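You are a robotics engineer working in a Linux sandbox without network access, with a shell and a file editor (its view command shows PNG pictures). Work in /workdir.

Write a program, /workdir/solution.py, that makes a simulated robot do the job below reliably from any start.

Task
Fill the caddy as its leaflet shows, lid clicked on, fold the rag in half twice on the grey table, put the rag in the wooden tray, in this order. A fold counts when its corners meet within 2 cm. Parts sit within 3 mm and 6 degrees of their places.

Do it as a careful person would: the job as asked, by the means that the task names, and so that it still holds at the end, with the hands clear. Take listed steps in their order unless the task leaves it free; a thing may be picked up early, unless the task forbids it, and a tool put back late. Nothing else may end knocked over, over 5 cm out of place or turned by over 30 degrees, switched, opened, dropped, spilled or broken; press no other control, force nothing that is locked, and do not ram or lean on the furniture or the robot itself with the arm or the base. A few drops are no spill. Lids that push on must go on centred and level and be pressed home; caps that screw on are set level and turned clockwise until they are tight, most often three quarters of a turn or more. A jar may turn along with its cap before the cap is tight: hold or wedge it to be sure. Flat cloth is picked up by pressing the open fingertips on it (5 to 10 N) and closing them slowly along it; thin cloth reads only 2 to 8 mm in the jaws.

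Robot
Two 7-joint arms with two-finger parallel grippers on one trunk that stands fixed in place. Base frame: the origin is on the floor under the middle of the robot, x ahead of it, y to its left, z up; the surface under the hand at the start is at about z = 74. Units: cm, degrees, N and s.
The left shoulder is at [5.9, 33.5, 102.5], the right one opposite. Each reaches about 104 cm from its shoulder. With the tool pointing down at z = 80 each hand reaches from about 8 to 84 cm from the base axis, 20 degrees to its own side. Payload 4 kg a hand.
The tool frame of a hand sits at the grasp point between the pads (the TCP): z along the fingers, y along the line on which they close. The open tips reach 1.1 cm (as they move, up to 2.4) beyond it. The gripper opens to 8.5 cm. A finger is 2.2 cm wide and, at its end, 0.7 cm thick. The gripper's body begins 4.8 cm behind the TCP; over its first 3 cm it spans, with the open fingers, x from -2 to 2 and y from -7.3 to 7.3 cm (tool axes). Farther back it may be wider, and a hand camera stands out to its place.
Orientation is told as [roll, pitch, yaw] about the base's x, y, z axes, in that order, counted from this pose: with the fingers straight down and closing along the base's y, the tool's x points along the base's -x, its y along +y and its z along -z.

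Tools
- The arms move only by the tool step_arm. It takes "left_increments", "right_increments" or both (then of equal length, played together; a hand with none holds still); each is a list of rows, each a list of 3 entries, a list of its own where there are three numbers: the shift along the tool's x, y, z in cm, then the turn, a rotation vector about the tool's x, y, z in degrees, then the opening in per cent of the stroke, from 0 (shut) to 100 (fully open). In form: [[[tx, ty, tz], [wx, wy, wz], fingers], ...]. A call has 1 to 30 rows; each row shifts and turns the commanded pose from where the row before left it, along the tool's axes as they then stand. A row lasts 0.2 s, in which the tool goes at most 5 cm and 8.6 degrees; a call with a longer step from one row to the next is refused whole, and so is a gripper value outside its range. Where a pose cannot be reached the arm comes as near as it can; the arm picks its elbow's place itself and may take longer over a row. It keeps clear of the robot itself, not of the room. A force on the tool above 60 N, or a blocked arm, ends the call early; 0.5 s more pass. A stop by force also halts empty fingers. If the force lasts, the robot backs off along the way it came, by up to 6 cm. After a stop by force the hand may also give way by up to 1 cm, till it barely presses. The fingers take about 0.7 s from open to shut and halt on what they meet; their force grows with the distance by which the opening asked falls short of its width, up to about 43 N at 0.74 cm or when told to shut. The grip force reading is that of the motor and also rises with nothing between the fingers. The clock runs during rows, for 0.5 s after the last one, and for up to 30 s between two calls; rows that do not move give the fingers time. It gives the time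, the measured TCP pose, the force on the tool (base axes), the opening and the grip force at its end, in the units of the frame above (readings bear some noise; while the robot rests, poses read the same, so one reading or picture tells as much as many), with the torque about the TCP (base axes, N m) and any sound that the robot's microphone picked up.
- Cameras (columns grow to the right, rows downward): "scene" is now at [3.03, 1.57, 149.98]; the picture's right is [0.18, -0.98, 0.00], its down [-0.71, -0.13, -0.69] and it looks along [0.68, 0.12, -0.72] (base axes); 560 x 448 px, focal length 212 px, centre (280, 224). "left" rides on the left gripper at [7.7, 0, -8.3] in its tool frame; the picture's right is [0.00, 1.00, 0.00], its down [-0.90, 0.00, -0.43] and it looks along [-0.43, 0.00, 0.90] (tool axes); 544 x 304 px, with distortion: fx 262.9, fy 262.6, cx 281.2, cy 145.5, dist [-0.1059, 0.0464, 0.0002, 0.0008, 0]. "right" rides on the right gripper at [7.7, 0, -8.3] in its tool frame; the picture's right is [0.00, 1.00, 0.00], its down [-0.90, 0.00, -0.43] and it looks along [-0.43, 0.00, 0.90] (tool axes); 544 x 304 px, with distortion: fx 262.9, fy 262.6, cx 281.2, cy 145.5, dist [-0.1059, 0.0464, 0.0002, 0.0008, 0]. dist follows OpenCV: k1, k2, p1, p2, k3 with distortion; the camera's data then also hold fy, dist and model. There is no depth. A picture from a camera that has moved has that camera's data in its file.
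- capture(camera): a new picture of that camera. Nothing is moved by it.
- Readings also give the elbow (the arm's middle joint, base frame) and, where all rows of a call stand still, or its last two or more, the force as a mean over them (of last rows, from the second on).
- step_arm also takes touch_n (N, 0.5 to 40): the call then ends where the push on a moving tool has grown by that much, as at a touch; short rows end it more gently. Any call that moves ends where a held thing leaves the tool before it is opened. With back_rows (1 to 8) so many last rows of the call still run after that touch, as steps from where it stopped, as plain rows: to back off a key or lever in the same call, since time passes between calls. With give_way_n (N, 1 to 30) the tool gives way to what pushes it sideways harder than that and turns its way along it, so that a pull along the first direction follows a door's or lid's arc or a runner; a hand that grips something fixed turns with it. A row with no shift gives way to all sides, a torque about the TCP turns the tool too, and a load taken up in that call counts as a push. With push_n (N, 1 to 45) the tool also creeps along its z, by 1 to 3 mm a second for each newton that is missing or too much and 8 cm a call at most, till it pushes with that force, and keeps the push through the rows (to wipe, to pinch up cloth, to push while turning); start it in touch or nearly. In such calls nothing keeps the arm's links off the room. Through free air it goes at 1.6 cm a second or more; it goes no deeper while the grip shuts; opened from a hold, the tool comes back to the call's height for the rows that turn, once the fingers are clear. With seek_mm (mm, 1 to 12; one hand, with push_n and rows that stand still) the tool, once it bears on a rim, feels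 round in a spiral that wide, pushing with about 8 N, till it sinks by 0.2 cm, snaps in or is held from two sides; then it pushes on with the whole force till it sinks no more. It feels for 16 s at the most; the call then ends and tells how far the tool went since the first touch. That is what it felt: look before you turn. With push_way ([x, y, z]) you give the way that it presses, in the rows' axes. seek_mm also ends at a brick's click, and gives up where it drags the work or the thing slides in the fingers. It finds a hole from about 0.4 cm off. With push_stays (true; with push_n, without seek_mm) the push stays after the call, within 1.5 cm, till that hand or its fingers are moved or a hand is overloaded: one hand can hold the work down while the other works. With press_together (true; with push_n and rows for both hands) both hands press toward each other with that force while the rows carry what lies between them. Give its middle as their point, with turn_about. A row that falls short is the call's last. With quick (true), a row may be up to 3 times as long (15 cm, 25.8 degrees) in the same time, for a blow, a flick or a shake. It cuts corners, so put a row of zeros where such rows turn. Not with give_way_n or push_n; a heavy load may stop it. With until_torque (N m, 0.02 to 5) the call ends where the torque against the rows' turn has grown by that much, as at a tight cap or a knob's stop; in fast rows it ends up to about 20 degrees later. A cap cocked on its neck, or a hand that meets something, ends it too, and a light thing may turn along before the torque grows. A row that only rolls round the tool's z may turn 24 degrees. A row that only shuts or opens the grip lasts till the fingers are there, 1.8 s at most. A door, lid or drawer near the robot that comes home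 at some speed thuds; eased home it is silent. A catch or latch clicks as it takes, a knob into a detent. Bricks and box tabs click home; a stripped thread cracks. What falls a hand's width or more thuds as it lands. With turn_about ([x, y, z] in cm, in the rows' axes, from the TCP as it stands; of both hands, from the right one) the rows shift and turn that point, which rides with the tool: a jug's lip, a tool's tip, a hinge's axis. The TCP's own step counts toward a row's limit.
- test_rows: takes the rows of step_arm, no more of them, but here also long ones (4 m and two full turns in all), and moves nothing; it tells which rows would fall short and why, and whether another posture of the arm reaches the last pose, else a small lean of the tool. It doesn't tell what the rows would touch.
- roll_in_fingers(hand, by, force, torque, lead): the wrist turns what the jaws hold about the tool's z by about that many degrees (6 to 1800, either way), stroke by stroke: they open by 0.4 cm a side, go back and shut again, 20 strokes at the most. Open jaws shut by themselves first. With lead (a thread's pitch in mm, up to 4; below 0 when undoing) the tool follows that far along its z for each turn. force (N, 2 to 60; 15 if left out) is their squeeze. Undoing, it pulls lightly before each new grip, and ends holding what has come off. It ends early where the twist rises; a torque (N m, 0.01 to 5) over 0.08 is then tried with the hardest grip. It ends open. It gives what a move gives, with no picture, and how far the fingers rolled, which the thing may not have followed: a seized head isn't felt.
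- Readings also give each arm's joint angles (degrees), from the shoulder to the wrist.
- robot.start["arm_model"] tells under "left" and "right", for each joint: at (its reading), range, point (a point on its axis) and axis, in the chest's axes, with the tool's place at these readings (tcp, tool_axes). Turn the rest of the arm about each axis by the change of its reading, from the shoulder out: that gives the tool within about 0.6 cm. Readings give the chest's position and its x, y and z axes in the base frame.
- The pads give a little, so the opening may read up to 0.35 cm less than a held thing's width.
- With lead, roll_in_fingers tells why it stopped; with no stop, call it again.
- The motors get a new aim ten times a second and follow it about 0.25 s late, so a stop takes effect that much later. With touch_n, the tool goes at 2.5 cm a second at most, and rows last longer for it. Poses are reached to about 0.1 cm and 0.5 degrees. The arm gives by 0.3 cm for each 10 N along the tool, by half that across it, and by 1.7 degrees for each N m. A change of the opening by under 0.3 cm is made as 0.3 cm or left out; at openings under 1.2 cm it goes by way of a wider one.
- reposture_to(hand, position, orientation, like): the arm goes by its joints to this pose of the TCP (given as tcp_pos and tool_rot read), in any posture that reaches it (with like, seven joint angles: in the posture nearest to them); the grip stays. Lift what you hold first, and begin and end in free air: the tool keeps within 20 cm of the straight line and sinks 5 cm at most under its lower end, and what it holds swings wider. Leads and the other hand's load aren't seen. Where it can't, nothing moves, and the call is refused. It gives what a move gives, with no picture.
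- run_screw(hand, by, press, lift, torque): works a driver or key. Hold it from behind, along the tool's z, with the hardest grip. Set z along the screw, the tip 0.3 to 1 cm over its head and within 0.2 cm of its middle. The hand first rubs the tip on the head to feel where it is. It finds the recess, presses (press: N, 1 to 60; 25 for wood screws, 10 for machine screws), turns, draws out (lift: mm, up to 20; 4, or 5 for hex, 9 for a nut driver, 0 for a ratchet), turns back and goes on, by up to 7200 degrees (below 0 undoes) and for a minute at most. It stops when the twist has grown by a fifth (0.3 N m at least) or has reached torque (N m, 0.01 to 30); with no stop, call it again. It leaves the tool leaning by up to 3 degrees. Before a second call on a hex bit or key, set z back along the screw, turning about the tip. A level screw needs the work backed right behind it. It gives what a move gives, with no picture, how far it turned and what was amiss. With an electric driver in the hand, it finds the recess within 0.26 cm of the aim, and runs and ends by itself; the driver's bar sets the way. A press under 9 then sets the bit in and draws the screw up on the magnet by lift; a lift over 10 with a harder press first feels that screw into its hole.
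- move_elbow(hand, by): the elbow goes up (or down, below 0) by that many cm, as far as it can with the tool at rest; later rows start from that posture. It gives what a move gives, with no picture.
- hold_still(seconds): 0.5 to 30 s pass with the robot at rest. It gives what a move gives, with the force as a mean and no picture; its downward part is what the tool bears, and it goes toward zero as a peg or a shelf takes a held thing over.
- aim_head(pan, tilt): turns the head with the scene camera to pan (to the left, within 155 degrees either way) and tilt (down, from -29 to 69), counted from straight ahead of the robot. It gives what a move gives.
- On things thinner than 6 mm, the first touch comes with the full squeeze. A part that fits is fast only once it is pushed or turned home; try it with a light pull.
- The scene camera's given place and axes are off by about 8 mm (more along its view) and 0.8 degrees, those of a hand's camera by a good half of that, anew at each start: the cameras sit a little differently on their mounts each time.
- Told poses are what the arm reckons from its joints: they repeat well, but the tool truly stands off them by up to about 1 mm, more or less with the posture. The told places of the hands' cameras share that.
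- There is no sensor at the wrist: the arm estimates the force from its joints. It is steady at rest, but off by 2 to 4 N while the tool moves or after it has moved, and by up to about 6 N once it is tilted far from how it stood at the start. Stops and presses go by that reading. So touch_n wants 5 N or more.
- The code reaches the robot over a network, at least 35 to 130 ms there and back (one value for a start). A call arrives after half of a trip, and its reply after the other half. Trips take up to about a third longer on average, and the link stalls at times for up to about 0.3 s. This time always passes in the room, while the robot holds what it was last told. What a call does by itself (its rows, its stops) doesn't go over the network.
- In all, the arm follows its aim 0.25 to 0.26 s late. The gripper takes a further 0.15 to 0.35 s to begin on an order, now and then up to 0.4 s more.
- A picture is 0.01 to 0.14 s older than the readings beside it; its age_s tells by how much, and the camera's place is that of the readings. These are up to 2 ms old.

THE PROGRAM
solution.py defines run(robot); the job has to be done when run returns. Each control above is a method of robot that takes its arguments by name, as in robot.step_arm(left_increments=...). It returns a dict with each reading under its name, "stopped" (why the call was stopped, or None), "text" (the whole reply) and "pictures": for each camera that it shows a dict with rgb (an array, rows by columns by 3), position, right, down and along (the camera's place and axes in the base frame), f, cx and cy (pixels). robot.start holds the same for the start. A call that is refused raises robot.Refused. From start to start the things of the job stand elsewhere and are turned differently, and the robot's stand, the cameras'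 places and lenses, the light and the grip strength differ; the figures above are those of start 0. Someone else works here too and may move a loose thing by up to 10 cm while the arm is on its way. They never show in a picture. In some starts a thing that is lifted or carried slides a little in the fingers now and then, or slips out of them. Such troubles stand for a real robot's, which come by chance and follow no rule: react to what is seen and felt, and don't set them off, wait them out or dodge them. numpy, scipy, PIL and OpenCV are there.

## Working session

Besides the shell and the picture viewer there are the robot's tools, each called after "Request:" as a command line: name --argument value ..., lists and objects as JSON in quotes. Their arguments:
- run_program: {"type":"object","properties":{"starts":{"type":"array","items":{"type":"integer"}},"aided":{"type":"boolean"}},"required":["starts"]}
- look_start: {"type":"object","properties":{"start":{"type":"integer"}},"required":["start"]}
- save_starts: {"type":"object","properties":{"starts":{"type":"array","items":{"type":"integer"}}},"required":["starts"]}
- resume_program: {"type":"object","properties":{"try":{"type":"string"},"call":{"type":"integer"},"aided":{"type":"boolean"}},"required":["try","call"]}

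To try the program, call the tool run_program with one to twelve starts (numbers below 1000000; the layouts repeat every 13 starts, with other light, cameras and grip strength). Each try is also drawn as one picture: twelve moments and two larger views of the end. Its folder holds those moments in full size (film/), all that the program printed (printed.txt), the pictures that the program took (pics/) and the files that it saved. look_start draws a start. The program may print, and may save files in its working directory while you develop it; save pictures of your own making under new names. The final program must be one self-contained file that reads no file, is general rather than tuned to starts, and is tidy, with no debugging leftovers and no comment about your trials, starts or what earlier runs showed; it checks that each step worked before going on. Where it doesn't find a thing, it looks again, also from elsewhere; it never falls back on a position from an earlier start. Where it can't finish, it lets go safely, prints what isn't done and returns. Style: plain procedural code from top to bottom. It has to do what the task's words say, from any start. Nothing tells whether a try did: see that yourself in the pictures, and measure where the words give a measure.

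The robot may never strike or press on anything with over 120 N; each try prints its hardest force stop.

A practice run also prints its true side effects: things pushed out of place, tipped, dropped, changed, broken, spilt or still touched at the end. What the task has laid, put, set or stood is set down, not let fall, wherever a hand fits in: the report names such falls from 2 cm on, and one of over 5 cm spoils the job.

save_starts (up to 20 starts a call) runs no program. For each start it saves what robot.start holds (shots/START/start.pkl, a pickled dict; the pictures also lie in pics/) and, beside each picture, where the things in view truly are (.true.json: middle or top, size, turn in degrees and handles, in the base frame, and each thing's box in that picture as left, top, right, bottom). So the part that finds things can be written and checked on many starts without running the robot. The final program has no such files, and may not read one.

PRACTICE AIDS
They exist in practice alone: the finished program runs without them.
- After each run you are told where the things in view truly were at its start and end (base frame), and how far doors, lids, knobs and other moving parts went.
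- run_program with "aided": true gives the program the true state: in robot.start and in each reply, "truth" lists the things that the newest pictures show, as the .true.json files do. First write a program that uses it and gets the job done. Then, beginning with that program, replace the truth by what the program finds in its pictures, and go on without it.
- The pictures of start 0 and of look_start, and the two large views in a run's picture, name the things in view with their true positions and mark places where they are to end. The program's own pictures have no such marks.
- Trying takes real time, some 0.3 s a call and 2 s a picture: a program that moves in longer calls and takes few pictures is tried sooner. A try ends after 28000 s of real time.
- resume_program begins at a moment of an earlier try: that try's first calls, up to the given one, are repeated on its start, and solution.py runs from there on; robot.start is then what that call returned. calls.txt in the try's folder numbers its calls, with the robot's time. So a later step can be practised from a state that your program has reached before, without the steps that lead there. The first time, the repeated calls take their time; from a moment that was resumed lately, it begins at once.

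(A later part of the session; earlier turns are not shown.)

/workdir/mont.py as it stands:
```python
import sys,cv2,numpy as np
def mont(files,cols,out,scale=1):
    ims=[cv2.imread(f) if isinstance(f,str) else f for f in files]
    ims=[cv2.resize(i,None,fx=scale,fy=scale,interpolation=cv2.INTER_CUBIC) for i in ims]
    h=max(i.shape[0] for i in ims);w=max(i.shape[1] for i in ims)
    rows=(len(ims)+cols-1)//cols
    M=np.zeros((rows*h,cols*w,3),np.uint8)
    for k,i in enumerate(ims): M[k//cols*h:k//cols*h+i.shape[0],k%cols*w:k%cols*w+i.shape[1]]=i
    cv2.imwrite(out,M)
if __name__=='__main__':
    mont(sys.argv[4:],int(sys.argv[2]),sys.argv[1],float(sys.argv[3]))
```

View /workdir/v/a.png

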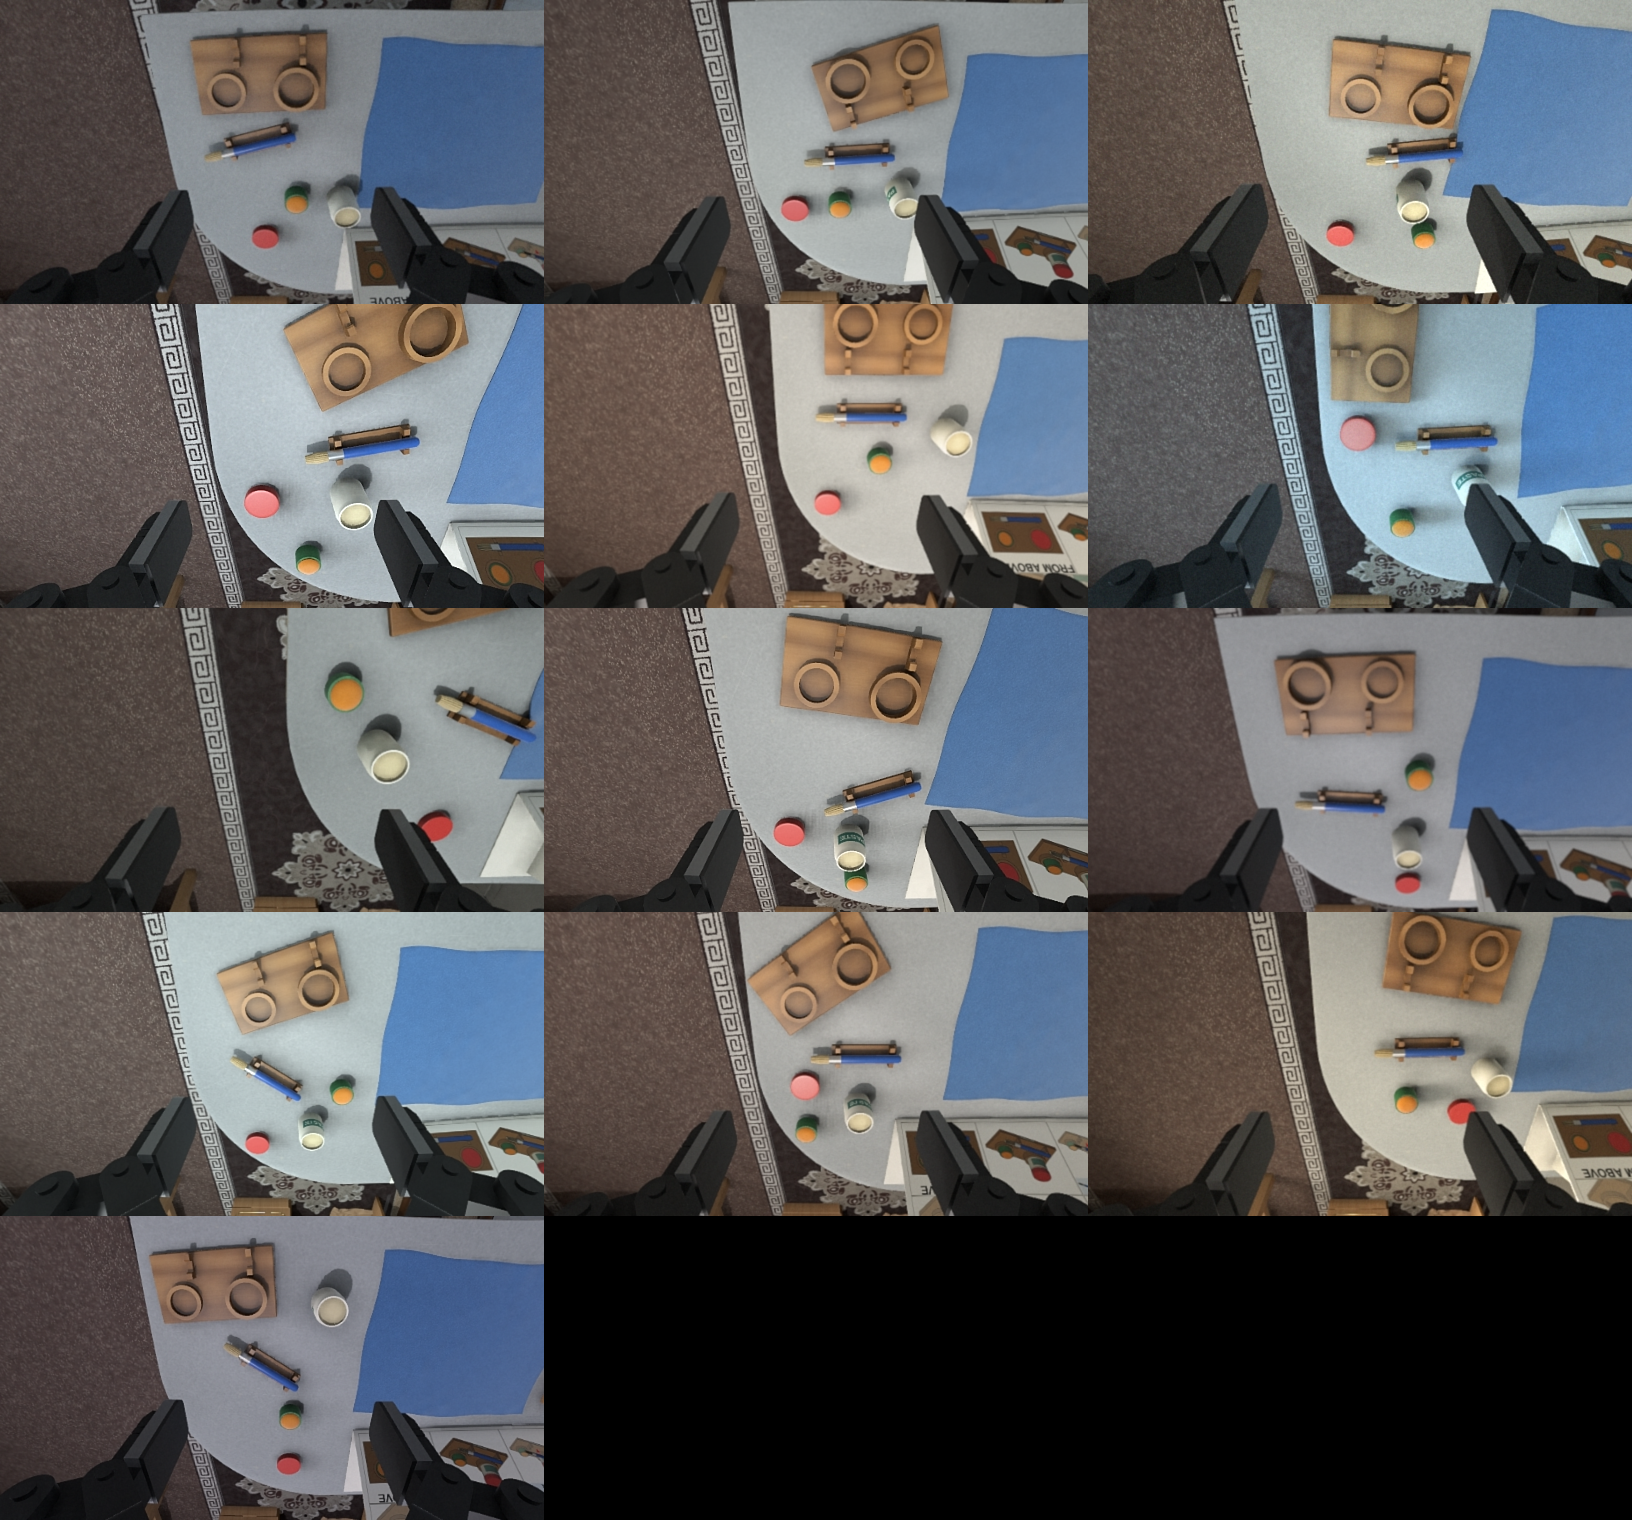

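```bash
cd /workdir; cat > lib0.py <<'E'
import numpy as np, cv2, pickle
from scipy.spatial.transform import Rotation as Rot
R0=np.diag([-1.,1,-1])
S={}
def rot(r=0,p=0,y=0): return Rot.from_euler('xyz',[r,p,y],degrees=True).as_matrix()@R0
def pose(h): return np.array(S['r'][h+'_tcp_pos']),rot(*S['r'][h+'_tool_rot'])
def rows_to(p0,Ra,p1,Rb,g,step=4.5,turn=8):
    rv=Rot.from_matrix(Ra.T@Rb).as_rotvec()
    n=int(max(1,np.ceil(np.linalg.norm(p1-p0)/step),np.ceil(np.degrees(np.linalg.norm(rv))/turn)))
    out=[];R=Ra
    for i in range(n):
        out.append([(R.T@(p1-p0)/n).tolist(),np.degrees(rv/n).tolist(),g])
        R=R@Rot.from_rotvec(rv/n).as_matrix()
    return out
def go(robot,h,p,R,g=100,step=4.5,**kw):
    p0,Ra=pose(h)
    rows=rows_to(p0,Ra,np.array(p,float),R,g,step)
    for i in range(0,len(rows),30):
        S['r']=robot.step_arm(**{h+'_increments':rows[i:i+30]},**kw)
    r=S['r']
    print(h,np.round(p,2),'->',r[h+'_tcp_pos'],r[h+'_tool_rot'],'F',r[h+'_wrist_force'],'w',r[h+'_width'],r[h+'_finger_force'],'J',r[h+'_joint angles'],'t',r['clock'],r['stopped'],list(r.get('pictures',{})))
    return r
N=[0]
def snap(robot,c,name=None):
    r=robot.capture(camera=c)
    p=r['pictures'][c]
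    N[0]+=1
    pickle.dump((p,S['r'],r.get('truth')),open(f'snap_{name or N[0]}.pkl','wb'))
    return p
E
cat lib0.py > solution.py; cat >> solution.py <<'E'
def run(robot):
    S['r']=robot.start
    T={t['name']:t for t in robot.start['truth']}
    L=np.array(T['leaflet']['centre'])
    r=go(robot,'left',[L[0]-25,L[1],L[2]+12],rot(0,-40,0))
    print(r['text']); print(r.keys())
    snap(robot,'left','leaf')
    for i,(dy,dz) in enumerate([(10,12),(-10,12),(-10,2),(10,2)]):
        go(robot,'left',[L[0]-12+(dz-12)*0.3,L[1]+dy,L[2]+dz],rot(0,-40,0))
        snap(robot,'left','leaf%d'%i)
    go(robot,'left',[45,30,105],rot())
    C=np.array(T['paste caddy']['centre'])
    go(robot,'right',[C[0]-2,C[1],88],rot())
    snap(robot,'right','cad')
    go(robot,'right',[C[0]-6,C[1],84],rot(0,-30,0))
    snap(robot,'right','cad2')
    go(robot,'right',[C[0],C[1]-7,85],rot(0,-30,80))
    snap(robot,'right','cad3')
    for n in ['round brush','paste jar','sponge damper','jar lid']:
        C=np.array(T[n]['centre'])
        go(robot,'right',[C[0]-1,C[1],87],rot())
        snap(robot,'right',n[-3:])
    C=np.array(T['round brush']['centre'])
    go(robot,'right',[C[0],C[1]-7,85],rot(0,-30,80))
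    snap(robot,'right','brush2')
    go(robot,'right',[C[0]-5,C[1],83],rot(0,-30,0))
    snap(robot,'right','brush3')
E
```

```text
(no output)
```

Request:
run_program --starts '[1]' --aided true

```text
start 1: the program ran to its end; ended at 31 s after 29 calls; force stops 0; side effects: none; picture: runs/002_start1/film.png
truly, at the start (base frame, cm): paste caddy middle [46.6, -33.9, 75.4], turned 108.0 degrees; paste jar middle [66.6, -29.0, 77.0], turned 3.0 degrees; sponge damper middle [69.1, -39.9, 75.7], turned -18.0 degrees; round brush middle [59.5, -38.5, 75.9], turned -86.0 degrees; jar lid middle [70.6, -48.4, 74.7], turned 173.0 degrees; rag middle [56.9, -2.7, 74.1], its own corners [[40.3, 15.1, 74.1], [42.6, -21.0, 74.1], [72.6, -19.9, 74.1], [70.3, 16.2, 74.3]], 100% lying open; grey table top [65.3, -4.0, 74.0], turned -90.0 degrees; wooden tray top [54.3, 31.5, 74.5], turned -90.0 degrees; brush rest middle [59.2, -37.1, 74.9], turned -86.0 degrees; wooden tray middle [54.3, 31.5, 75.5], turned -90.0 degrees; leaflet middle [83.3, -3.4, 87.3], turned -89.0 degrees
truly, at the end (base frame, cm): paste caddy middle [46.6, -33.9, 75.4], turned 108.0 degrees; paste jar middle [66.6, -29.0, 77.0], turned 3.0 degrees; sponge damper middle [69.1, -39.9, 75.7], turned -18.0 degrees; round brush middle [59.5, -38.5, 75.9], turned -86.0 degrees; jar lid middle [70.6, -48.4, 74.7], turned 173.0 degrees; rag middle [56.9, -2.7, 74.1], its own corners [[40.3, 15.1, 74.1], [42.6, -21.0, 74.1], [72.6, -19.9, 74.1], [70.3, 16.2, 74.3]], 100% lying open; grey table top [65.3, -4.0, 74.0], turned -90.0 degrees; wooden tray top [54.3, 31.5, 74.5], turned -90.0 degrees; brush rest middle [59.2, -37.1, 74.9], turned -86.0 degrees; wooden tray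 middle [54.3, 31.5, 75.5], turned -90.0 degrees; leaflet middle [83.3, -3.4, 87.3], turned -89.0 degrees
truly, parts that move: light switch rocker turns from -7 (shut) to 7 (open) degrees: 7 at the start, 7 to 7 on the way, 7 at the end
rot', 'right_wrist_force', 'right_ft_torque', 'right_width', 'right_finger_force', 'right_joint angles', 'right_elbow', "left joints allow a turn about the tool's z of", 'chest position', 'chest axes', 'head pan, tilt', 'truth', 'pictures'])
left [71.3  6.6 99.3] -> [71.25, 6.51, 99.28] [0.0, -40.0, -0.1] F [1.2, 1.8, -0.8] w 8.52 0.0 J [34.9, 35.2, 8.0, 81.1, 27.7, 31.2, 130.7] t 3.9 None []
left [ 71.3 -13.4  99.3] -> [71.28, -13.46, 99.21] [0.1, -39.9, -0.1] F [-1.6, 0.5, -1.6] w 8.52 0.0 J [48.5, 53.5, 8.8, 44.9, 24.8, 54.7, 125.4] t 5.6 None []
left [ 68.3 -13.4  89.3] -> [68.45, -13.25, 89.36] [-0.1, -40.2, 0.5] F [-0.7, 0.1, -1.5] w 8.52 0.1 J [53.0, 55.3, 12.9, 60.7, 29.1, 40.3, 112.9] t 7.8 None []
left [68.3  6.6 89.3] -> [68.39, 6.56, 89.42] [-0.1, -40.0, -0.1] F [-1.4, -0.4, -1.7] w 8.52 0.1 J [43.1, 40.8, 18.3, 93.7, 34.5, 14.8, 116.4] t 9.4 None []
left [ 45  30 105] -> [45.02, 29.96, 104.95] [0.1, 0.1, 0.0] F [0.7, -0.2, -1.6] w 8.52 0.2 J [-3.8, 12.4, -10.3, 92.0, 2.4, 75.9, 173.2] t 12.0 None []
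right [ 44.6 -33.9  88. ] -> [44.6, -33.92, 88.01] [-0.1, 0.0, 0.0] F [-0.7, -0.9, 0.3] w 8.52 0.1 J [32.5, 28.0, 47.2, 113.4, -26.6, 49.9, -151.0] t 13.5 None []
right [ 40.6 -33.9  84. ] -> [41.59, -33.97, 85.07] [-0.1, -21.8, 0.2] F [-0.3, 0.6, -1.4] w 8.52 0.1 J [8.0, 16.5, 12.7, 141.2, -80.0, 4.9, -97.3] t 15.6 None []
right [ 46.6 -40.9  85. ] -> [46.56, -40.92, 85.04] [-0.1, -30.1, 79.8] F [-1.6, 1.6, -0.3] w 8.52 0.0 J [-27.3, 36.1, 6.5, 105.7, -38.1, 57.6, -40.9] t 18.5 None []
right [ 58.5 -38.5  87. ] -> [58.57, -38.43, 87.03] [-0.2, 0.1, -0.3] F [-1.6, -0.5, 0.3] w 8.52 0.2 J [17.1, 43.6, 40.5, 85.0, -30.1, 62.7, -150.6] t 21.3 None []
right [ 65.6 -29.   87. ] -> [65.46, -28.94, 86.95] [0.0, -0.1, 0.3] F [-0.5, 1.0, -1.4] w 8.52 0.1 J [22.3, 51.3, 39.6, 68.2, -31.8, 70.9, -163.2] t 22.5 None []
right [ 68.1 -39.9  87. ] -> [68.18, -39.82, 87.06] [0.4, -0.3, 0.4] F [-2.0, 2.0, -1.6] w 8.52 0.1 J [9.3, 54.8, 38.5, 59.5, -32.3, 75.0, -155.0] t 23.8 None []
right [ 69.6 -48.4  87. ] -> [69.51, -48.38, 86.93] [0.0, 0.2, 0.0] F [-0.6, 1.6, -0.6] w 8.52 0.1 J [-0.5, 59.1, 38.1, 49.2, -32.4, 80.1, -151.2] t 24.8 None []
right [ 59.5 -45.5  85. ] -> [59.5, -45.6, 85.07] [-0.4, -30.0, 79.9] F [-1.8, 0.9, -0.8] w 8.52 0.1 J [-25.4, 49.3, 6.8, 75.8, -35.6, 70.3, -53.1] t 27.6 None []
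right [ 54.5 -38.5  83. ] -> [54.5, -38.46, 82.99] [0.2, -29.7, -0.1] F [-0.3, -0.9, -1.5] w 8.52 0.0 J [-1.2, 30.4, 11.3, 126.8, -121.2, 12.2, -51.7] t 30.5 None []
```

```bash
cd /workdir; ls runs/002_start1 runs/002_start1/*; head -c 2500 runs/002_start1/printed.txt; cat runs/002_start1/calls.txt | head -8 | cut -c1-300
```

```text
runs/002_start1/calls.txt
runs/002_start1/film.png
runs/002_start1/printed.txt
runs/002_start1/snap_brush2.pkl
runs/002_start1/snap_brush3.pkl
runs/002_start1/snap_cad.pkl
runs/002_start1/snap_cad2.pkl
runs/002_start1/snap_cad3.pkl
runs/002_start1/snap_jar.pkl
runs/002_start1/snap_leaf.pkl
runs/002_start1/snap_leaf0.pkl
runs/002_start1/snap_leaf1.pkl
runs/002_start1/snap_leaf2.pkl
runs/002_start1/snap_leaf3.pkl
runs/002_start1/snap_lid.pkl
runs/002_start1/snap_per.pkl
runs/002_start1/snap_ush.pkl
runs/002_start1/solution.py

runs/002_start1:
calls.txt
film
film.png
pics
printed.txt
snap_brush2.pkl
snap_brush3.pkl
snap_cad.pkl
snap_cad2.pkl
snap_cad3.pkl
snap_jar.pkl
snap_leaf.pkl
snap_leaf0.pkl
snap_leaf1.pkl
snap_leaf2.pkl
snap_leaf3.pkl
snap_lid.pkl
snap_per.pkl
snap_ush.pkl
solution.py

runs/002_start1/film:
00_0s.png
01_6s.png
02_6s.png
03_12s.png
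04_12s.png
05_19s.png
06_19s.png
07_24s.png
08_24s.png
09_31s.png
10_31s.png
11_31s.png

runs/002_start1/pics:
000_left.json
000_left.png
000_right.json
000_right.png
000_scene.json
000_scene.png
002_left.json
002_left.png
004_left.json
004_left.png
007_left.json
007_left.png
009_left.json
009_left.png
011_left.json
011_left.png
015_right.json
015_right.png
017_right.json
017_right.png
020_right.json
020_right.png
022_right.json
022_right.png
024_right.json
024_right.png
027_right.json
027_right.png
029_right.json
029_right.png
031_right.json
031_right.png
034_right.json
034_right.png
left [58.3 -3.4 99.3] -> [58.29, -3.38, 99.3] [0.0, -39.9, -0.1] F [-1.2, 1.2, -1.1] w 8.52 0.0 J [59.4, 31.0, 17.6, 89.7, 33.1, 36.1, 110.8] t 1.7 None []
clock: 1.7
left_tcp_pos: [58.29, -3.38, 99.3]
left_tool_rot: [0.0, -39.9, -0.1]
left_wrist_force: [-1.2, 1.2, -1.1]
left_ft_torque: [-0.28, -0.35, -0.25]
left_width: 8.52
left_finger_force: 0.0
left_joint angles: [59.4, 31.0, 17.6, 89.7, 33.1, 36.1, 110.8]
left_elbow: [17.61, 14.5, 138.4]
right_tcp_pos: [45.77, -42.85, 106.14]
right_tool_rot: [-0.1, -0.1, 0.0]
right_wrist_force: [-0.8, 0.0, -0.4]
right_ft_torque: [-0.01, -0.1, -0.01]
right_width: 8.52
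right_finger_force: 0.1
right_joint angles: [25.9, 18.2, 55.1, 88.8, -15.0, 80.7, -149.7]
right_elbow: [18.58, -27.79, 142.31]
left joints allow a turn about the tool's z of: [80.0, -360.0]
chest position: [-0.01, -0.02, 102.49]
chest axes: [[1.0, 0.0, 0.0], [0.0, 1.0, 0.0], [0.0, 0.0, 1.0]]
head pan, tilt: [-1.5, 54.7]
dict_keys(['stopped', 'text', 'clock', 'left_tcp_pos', 'left_tool_rot', 'left_wrist_force', 'left_ft_torque', 'left_width', 'left_finger_force', 'left_joint angles', 'left_elbow', 'right_tcp_pos', 'right_tool_rot', 'right_wrist_force', 'right_ft_torque', 'right_width', 'right_finger_force', 'right_joint angles', 'right_elbow', "left joints allow a turn about the tool's z of", 'chest position', 'chest axes', 'head pan, tilt', 'truth', 'pictures'])
left [71.3  6.6 99.3] -> [71.25, 6.51, 99.28] [0.0, -40.0, -0.1] F [1.2, 1.8, -0.8] w 8.52 0.0 J [34.9, 35.2, 8.0, 81.1, 27.7, 31.2, 130.7] t 3.9 None []
left [ 71.3 -13.4  99.3] -> [71.28, -13.46, 99.21] [0.1, -39.9, -0.1] F [-1.6, 0.5, -1.6] w 8.52 0.0 J [48.5, 53.5, 8.8, 44.9, 24.8, 54.7, 125.4] t 5.6 None []
left [ 68.3 -13.4  89.3] -> [68.45, -13.25, 89.36] [-0.1, -40.2, 0.5] F [-0.7, 0.1, -1.5] w 8.52 0.1 J [53.0, 55.3, 12.9, 60.7, 29.1, 40.3, 112.9] t 7.8 None []
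left [68.3  6.6 89.3] -> [68.39, 6.56, 89.42] [-0.1, -40.0, -0.1] F [-1.4, -0.4, -1.7] w 8.52 0.1 J [43.1, 40.8, 18.3, 93.7, 34.5, 14.8, 116.4] t 9.4 None []
left [ 45  30 105] -> [45.02, 29.96, 104.95] [0.1, 0.1, 0.0] F [0.7, -0.2, -1.6] w 8.52 0.2 J [-3.8, 12.4, -10.3, 92.0, 2.4, 75.9, 173.2] t 12.0 None []
right [ 44.6 -33.9  88. ] -> [44.6, -33.92, 88.01] [-0.1, 0.0, 0.0] F [-0.7, -0.9, 0.3] w 8.52 0.1 J [32.5, 28.0, 47.2, 113.4, -26.6, 49.9, -151.0] t 13.5 None []
right [ 40.6 -33.9  84. ] -> [41.59, -33.97, 85.07] [-0.1, -21.8, 0.2] F [-0.3, 0.6, -1.4] w 8.52 0.1 J [8.0, 16.5, 12.7, 141.2, -80.0, 4.9, -97.3] t 15.6 None []
rig1 1.7 s step_arm
2 1.8 s capture
3 3.9 s step_arm
4 3.9 s capture
5 5.6 s step_arm
6 5.7 s capture
7 7.8 s step_arm
8 7.9 s capture
```

```bash
cd /workdir; python3 -c "
from mont import *
d='runs/002_start1/pics/'
mont([cv2.imread(d+f'{k:03d}_left.png')[::-1,::-1] for k in (2,4,7,9,11)],2,'v/a.png',1.7)
mont([cv2.imread(d+f'{k:03d}_right.png') for k in (15,17,20,22,24,27,29,31,34)],2,'v/b.png',1.5)
"
```

```text
(no output)
```

View /workdir/v/a.png

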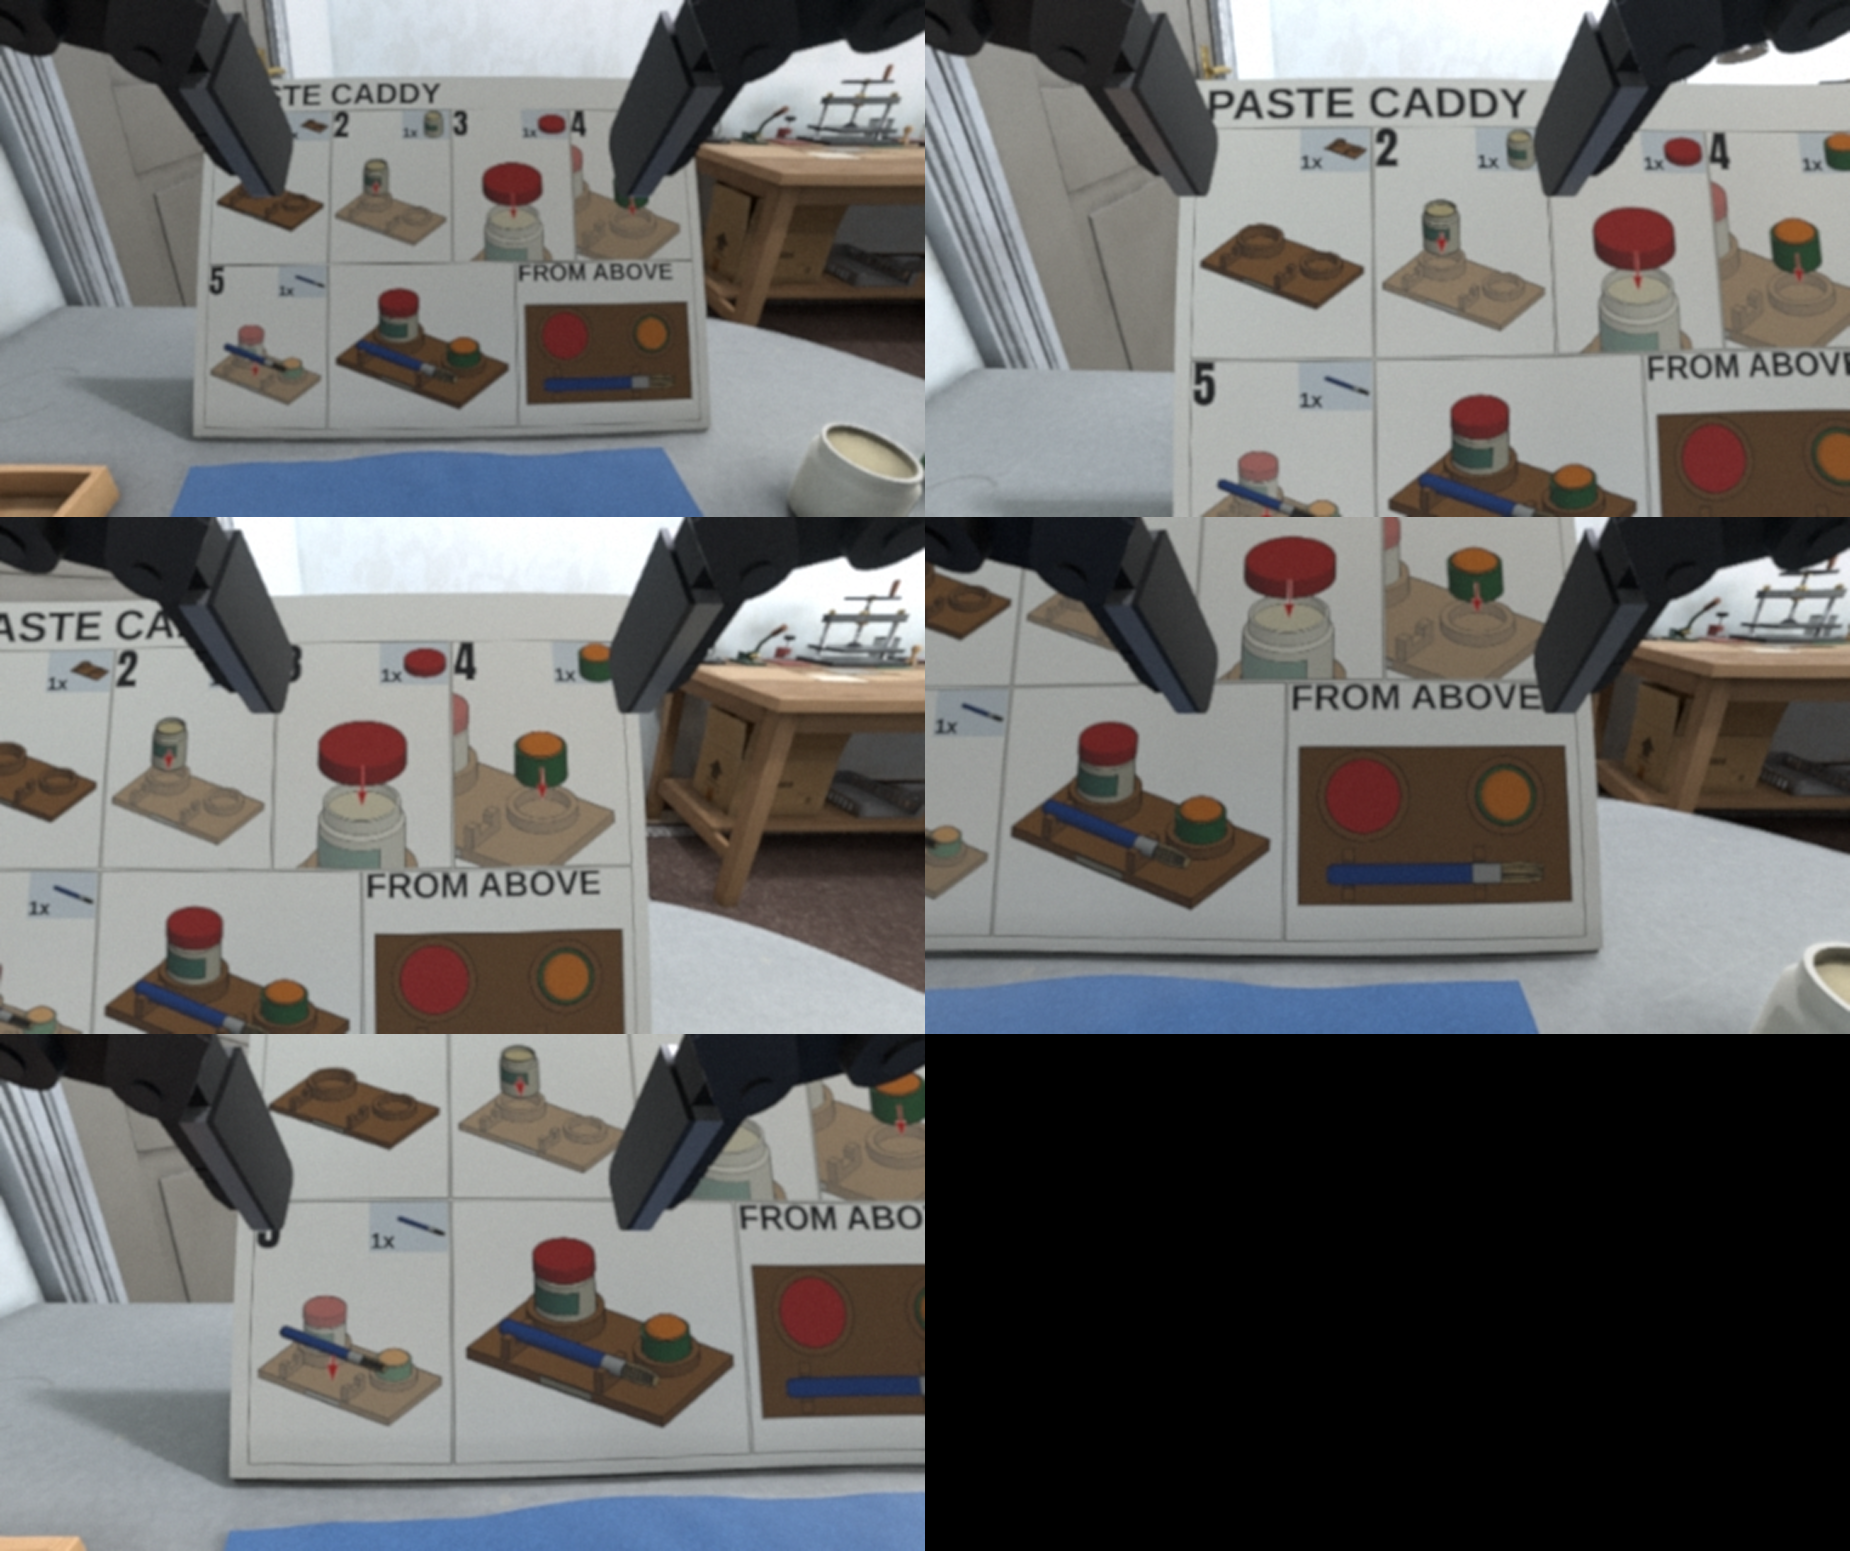

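View /workdir/v/b.png

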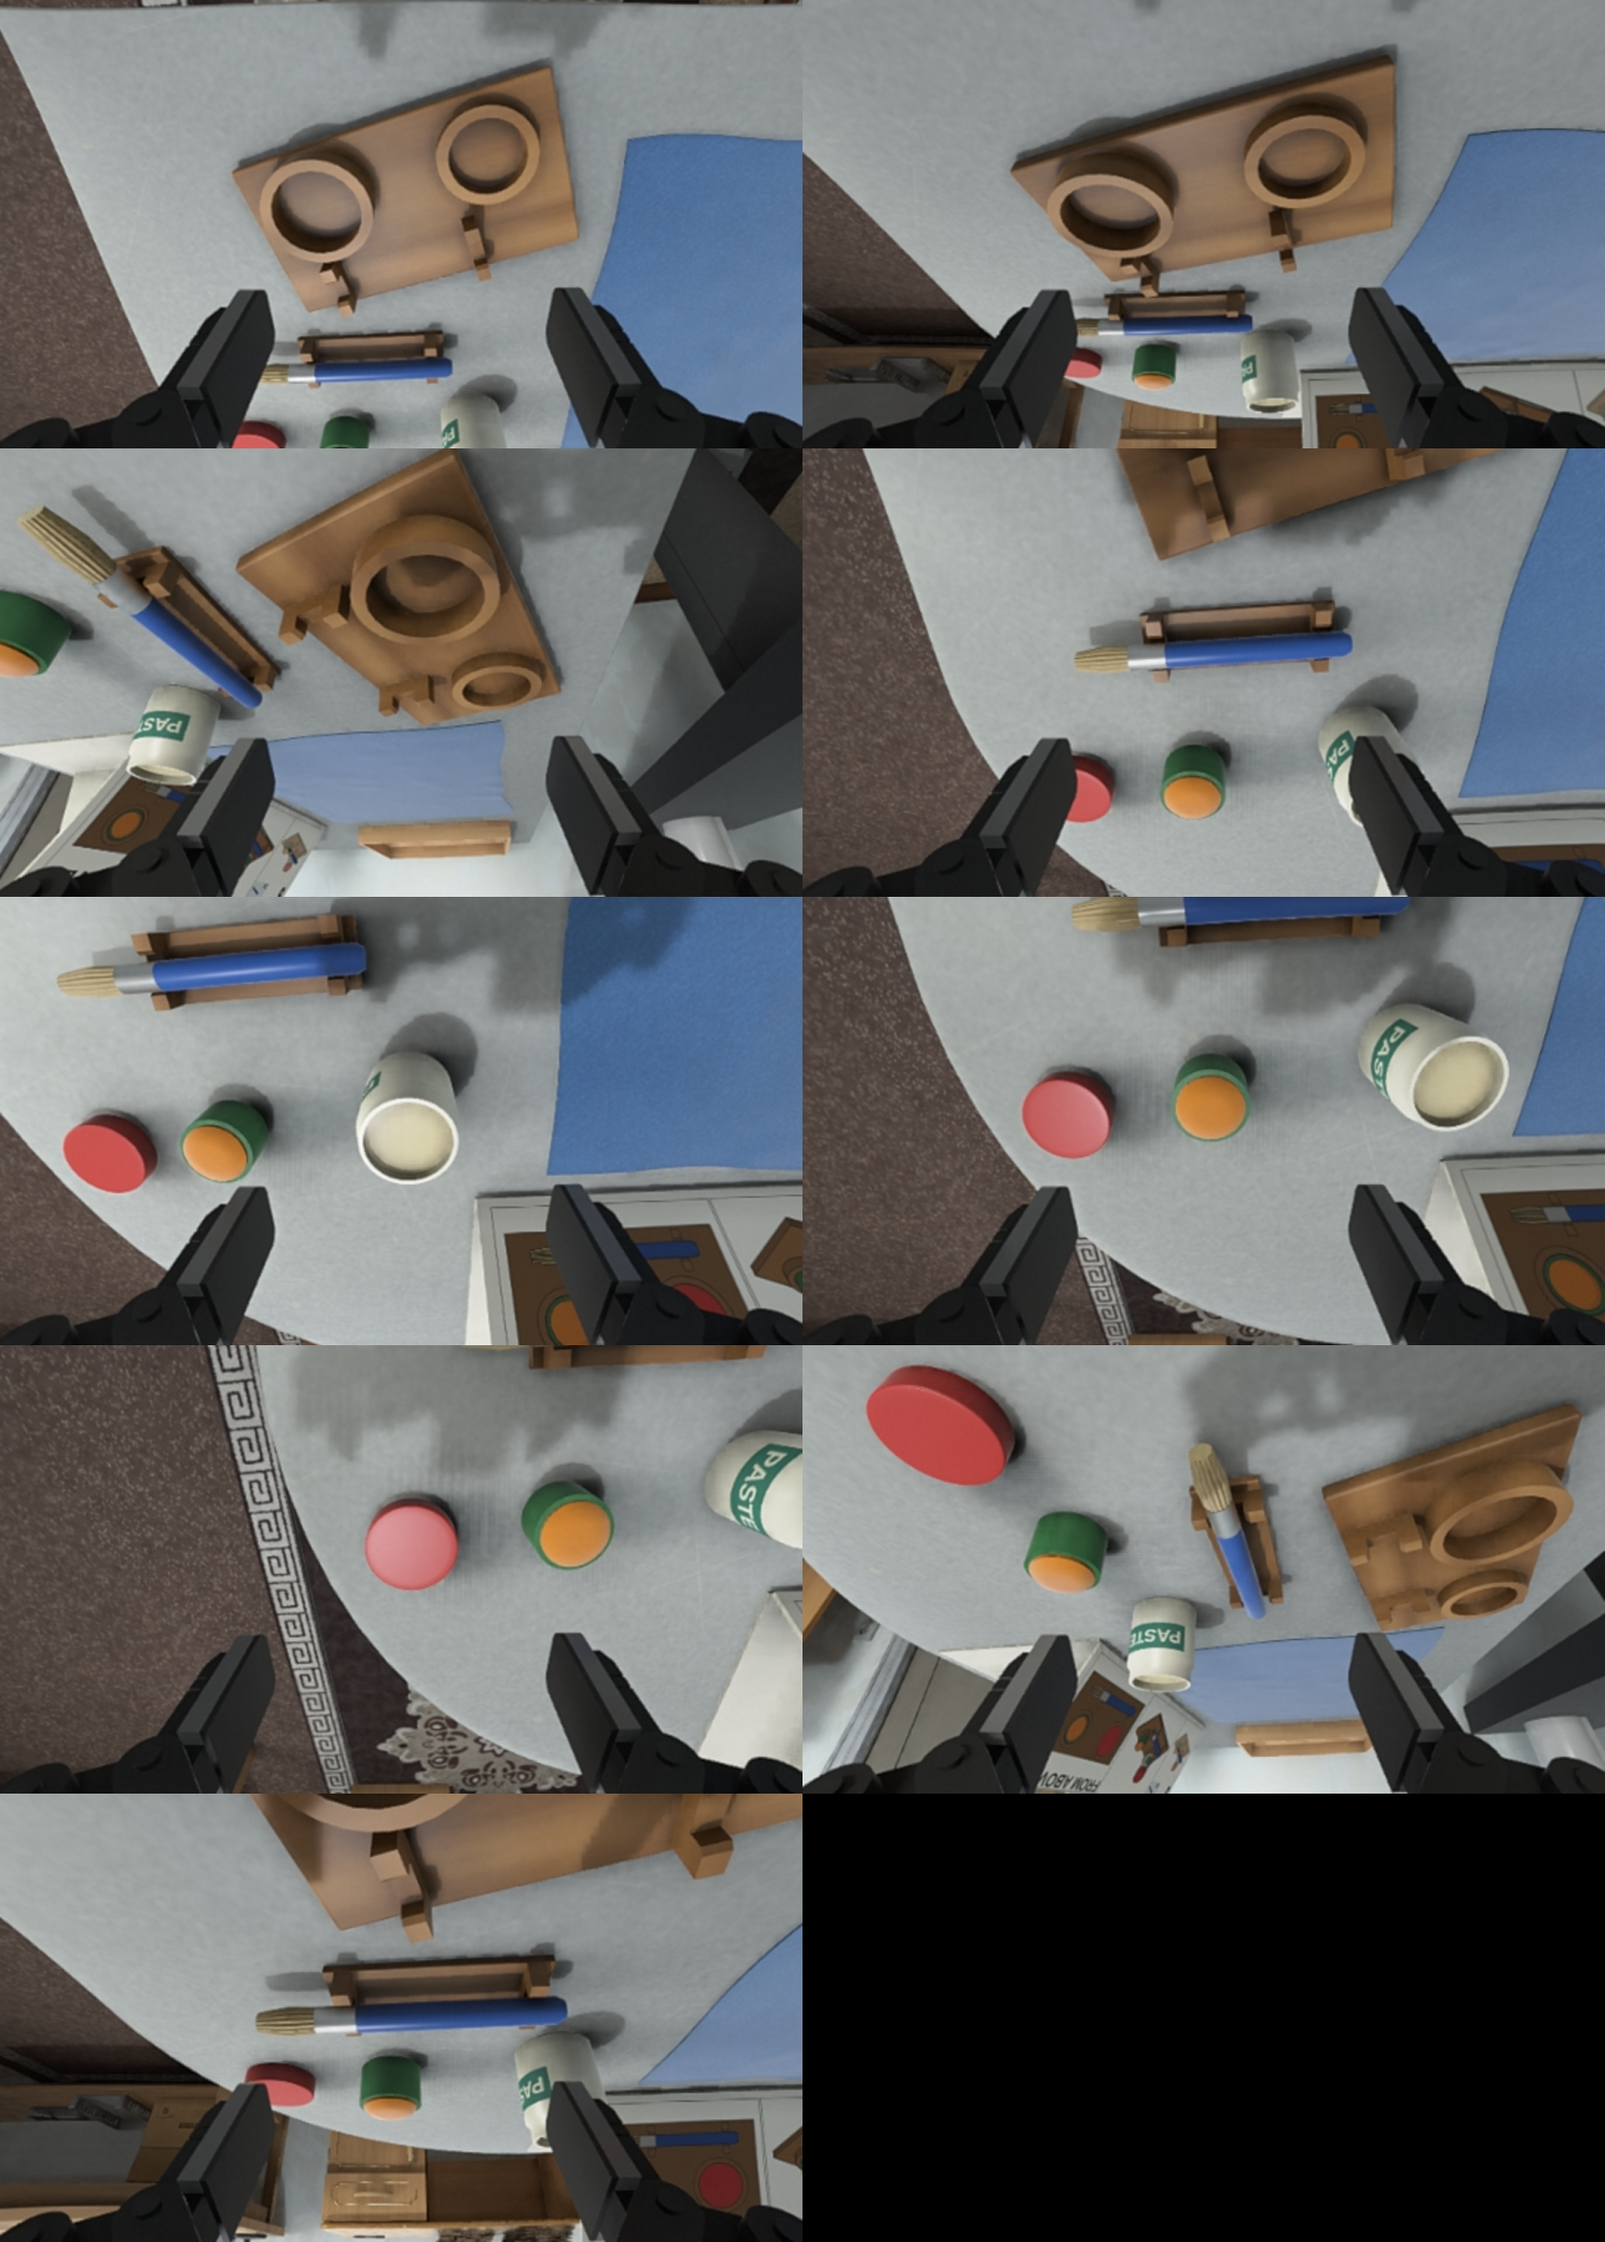

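```bash
cd /workdir; cat > t1.py <<'E'
import pickle,cv2,numpy as np
p,r,t=pickle.load(open('runs/002_start1/snap_leaf2.pkl','rb'))
K=np.array([[p['f'],0,p['cx']],[0,p['fy'],p['cy']],[0,0,1]])
im=cv2.undistort(p['rgb'],K,p['dist'])[::-1,::-1].copy()
m=((im[...,0].astype(int)+im[...,1]+im[...,2])<330).astype(np.uint8)
n,l,st,c=cv2.connectedComponentsWithStats(m)
k=l[190,300]
g=im.astype(float).sum(2)
cnt=max(cv2.findContours((l==k).astype(np.uint8),cv2.RETR_EXTERNAL,cv2.CHAIN_APPROX_NONE)[0],key=len)[:,0].astype(float)
q=cv2.approxPolyDP(cnt.astype(np.int32),5,True)[:,0].astype(float);print(q)
from scipy.ndimage import map_coordinates
L=[]
for i in range(4):
    a,b=q[i],q[(i+1)%4];d=(b-a)/np.linalg.norm(b-a);nn=np.array([d[1],-d[0]])
    P=[]
    for s in np.linspace(.1,.9,30):
        ts=np.arange(-4,4,.05);pts=a+(b-a)*s+ts[:,None]*nn
        v=map_coordinates(g,[pts[:,1],pts[:,0]],order=3);P.append(pts[np.abs(np.gradient(v)).argmax()])
    P=np.array(P);A=np.c_[P,np.ones(30)];L.append(np.linalg.svd(A)[2][-1])
C=np.array([np.cross(L[i-1],L[i]) for i in range(4)]);C=C[:,:2]/C[:,2:];print(C)
cc=C.mean(0);dst=np.array([[(-9.5 if x<cc[0] else 9.5),(-5.5 if y<cc[1] else 5.5)] for x,y in C])
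H=cv2.getPerspectiveTransform(C.astype(np.float32),((dst+[11,7])*60).astype(np.float32))
o=cv2.warpPerspective(im,H,(22*60,14*60),flags=cv2.INTER_CUBIC)
o=np.clip(o*1.9,0,255).astype(np.uint8)
for x in range(-10,11):
    cv2.line(o,((x+11)*60,0),((x+11)*60,840),(255,255,0),1);cv2.putText(o,str(x),((x+11)*60+2,15),0,.5,(0,0,0))
for y in range(-6,7):
    cv2.line(o,(0,(7-y)*60),(1320,(7-y)*60),(255,255,0),1);cv2.putText(o,str(y),(2,(7-y)*60-2),0,.5,(0,0,0))
cv2.imwrite('v/a.png',o[...,::-1])
E
python3 t1.py
```

```text
[[378. 134.]
 [220. 135.]
 [219. 228.]
 [383. 227.]]
[[378.56032898 133.59054441]
 [219.47885177 134.70283202]
 [218.28183728 228.76849903]
 [383.56464605 228.03894243]]
```

View /workdir/v/a.png

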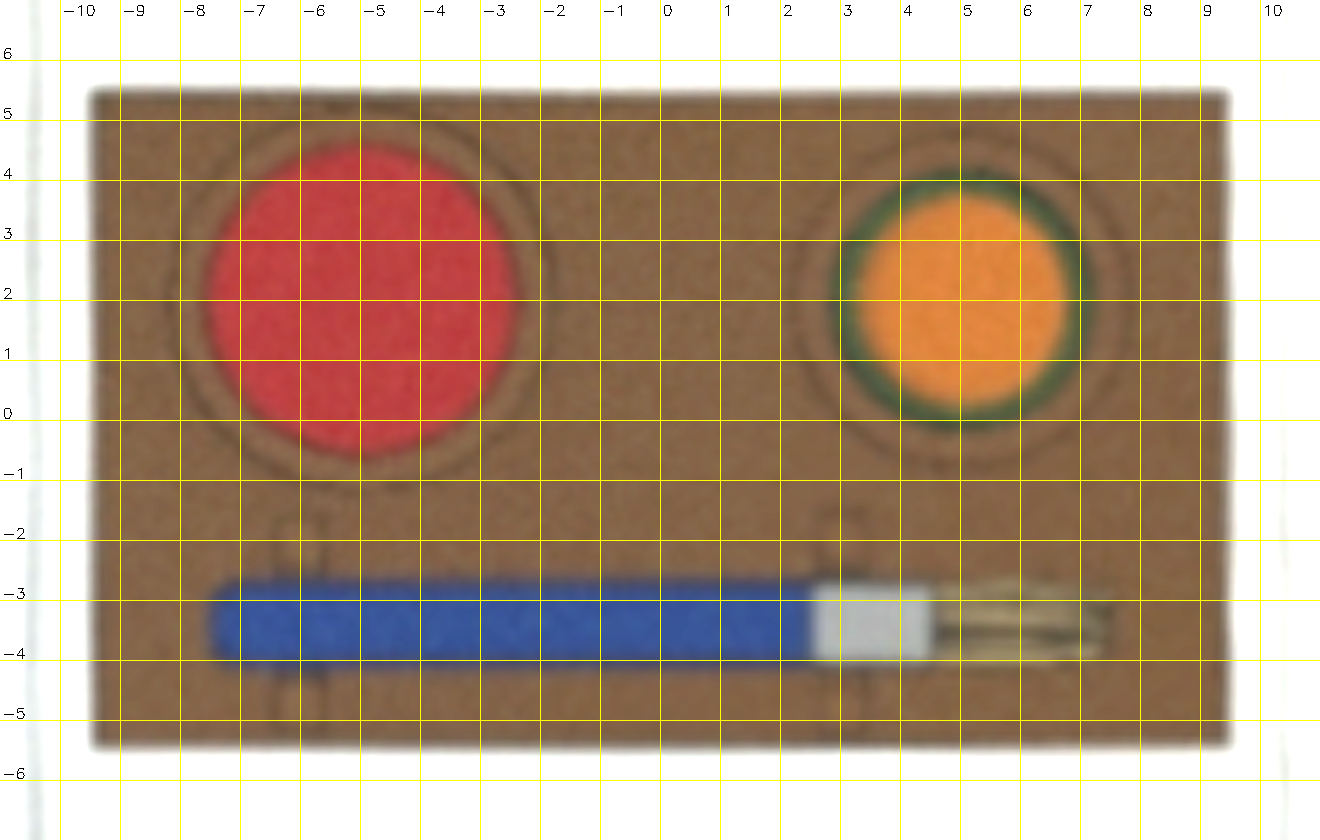

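```bash
cd /workdir; cat >> lib0.py <<'E'
def show(tag,hs=('left','right')):
    r=S['r']
    extra=[l for l in r['text'].split('\n') if not l.startswith(('clock','left_','right_','chest','head pan','left joints','right joints'))]
    print(tag,'t',r['clock'],*[(h[0],r[h+'_tcp_pos'],r[h+'_tool_rot'],'F',r[h+'_wrist_force'],'w',r[h+'_width'],r[h+'_finger_force']) for h in hs],r['stopped'],extra)
def path(robot,P,step=4.5,turn=8,**kw):
    """P: {hand:[(p,R,g),...]}"""
    cur={h:pose(h) for h in P}; rows={h:[] for h in P}
    for k in range(len(next(iter(P.values())))):
        n=max(len(rows_to(*cur[h],np.array(P[h][k][0],float),P[h][k][1],0,step,turn)) for h in P)
        for h in P:
            p1,Rb,g=P[h][k];p1=np.array(p1,float);p0,R=cur[h]
            rv=Rot.from_matrix(R.T@Rb).as_rotvec()
            for i in range(n):
                rows[h].append([(R.T@(p1-p0)/n).tolist(),np.degrees(rv/n).tolist(),float(g)])
                R=R@Rot.from_rotvec(rv/n).as_matrix()
            cur[h]=(p1,Rb)
    n=len(next(iter(rows.values())))
    for i in range(0,n,30):
        S['r']=robot.step_arm(**{h+'_increments':rows[h][i:i+30] for h in P},**kw)
        if S['r']['stopped']: break
    return S['r']
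def still(robot,G,**kw):
    S['r']=robot.step_arm(**{h+'_increments':[[[0,0,0],[0,0,0],float(g)] for g in G[h]] for h in G},**kw)
    return S['r']
def truth(robot,c='scene'):
    r=robot.capture(camera=c)
    return {t['name']:t for t in r['truth']}
E
cat lib0.py > solution.py; cat >> solution.py <<'E'
def run(robot):
    S['r']=robot.start
    T={t['name']:t for t in robot.start['truth']}
    go(robot,'left',[55,45,95],rot())
    for i in range(2):
        S['r']=robot.hold_still(seconds=1); show('hold',['left'])
    for i in range(3):
        still(robot,{'left':[100]*2}); show('zero',['left'])
    go(robot,'left',[55,35,85],rot(0,0,30))
    for i in range(3):
        still(robot,{'left':[100]*2}); show('zero',['left'])
    go(robot,'left',[45,30,100],rot(0,0,0))
    for g in (100,80,60,40,20,0):
        path(robot,{'right':[([52,-48,82],rot(),g),([52,-48,77.2],rot(),g)]}); show('above',['right'])
        path(robot,{'right':[([52,-48,74],rot(),g)]},step=.15,touch_n=6); show('touch',['right'])
        S['r']=robot.hold_still(seconds=.5); show('hold',['right'])
        path(robot,{'right':[([52,-48,82],rot(),g)]})
        snap(robot,'right','g%d'%g)
    c=np.array(T['rag']['own_corners'])  # near-left, near-right, far-right, far-left
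    ex=(c[3]-c[0]);ex[2]=0;ex/=np.linalg.norm(ex);ey=np.array([-ex[1],ex[0],0])
    R=rot(0,0,np.degrees(np.arctan2(ex[1],ex[0])))
    G={'left':c[0]+1.5*ex-3*ey,'right':c[1]+1.5*ex+3*ey}
    up=np.array([0,0,1.])
    g=50
    path(robot,{h:[(G[h]+16*up,R,g),(G[h]+3*up,R,g)] for h in G});show('above')
    for h in G:
        still(robot,{h:[g]*6},push_n=7);show('push',[h])
        still(robot,{h:list(np.linspace(g,0,12))+[0,0]},push_n=7);show('shut',[h])
        snap(robot,h)
    path(robot,{h:[(G[h]+7*up,R,0)] for h in G},step=1);show('lift')
    print(truth(robot)['rag']);snap(robot,'left');snap(robot,'right')
    L=27
    P={h:[(G[h]+ex*L/2*(1-np.cos(a))+up*(2.6+ .8*L/2*np.sin(a)),R,0) for a in np.linspace(.4,np.pi,12)] for h in G}
    path(robot,P,step=2);show('over')
    print(truth(robot)['rag']);snap(robot,'left');snap(robot,'right')
    still(robot,{h:np.linspace(0,40,5) for h in G});show('open')
    path(robot,{h:[(G[h]+ex*L+up*8,R,40),(G[h]+ex*20+up*22,R,100)] for h in G},step=2);show('up')
    print(truth(robot)['rag']);snap(robot,'left');snap(robot,'right')
E
```

```text
(no output)
```

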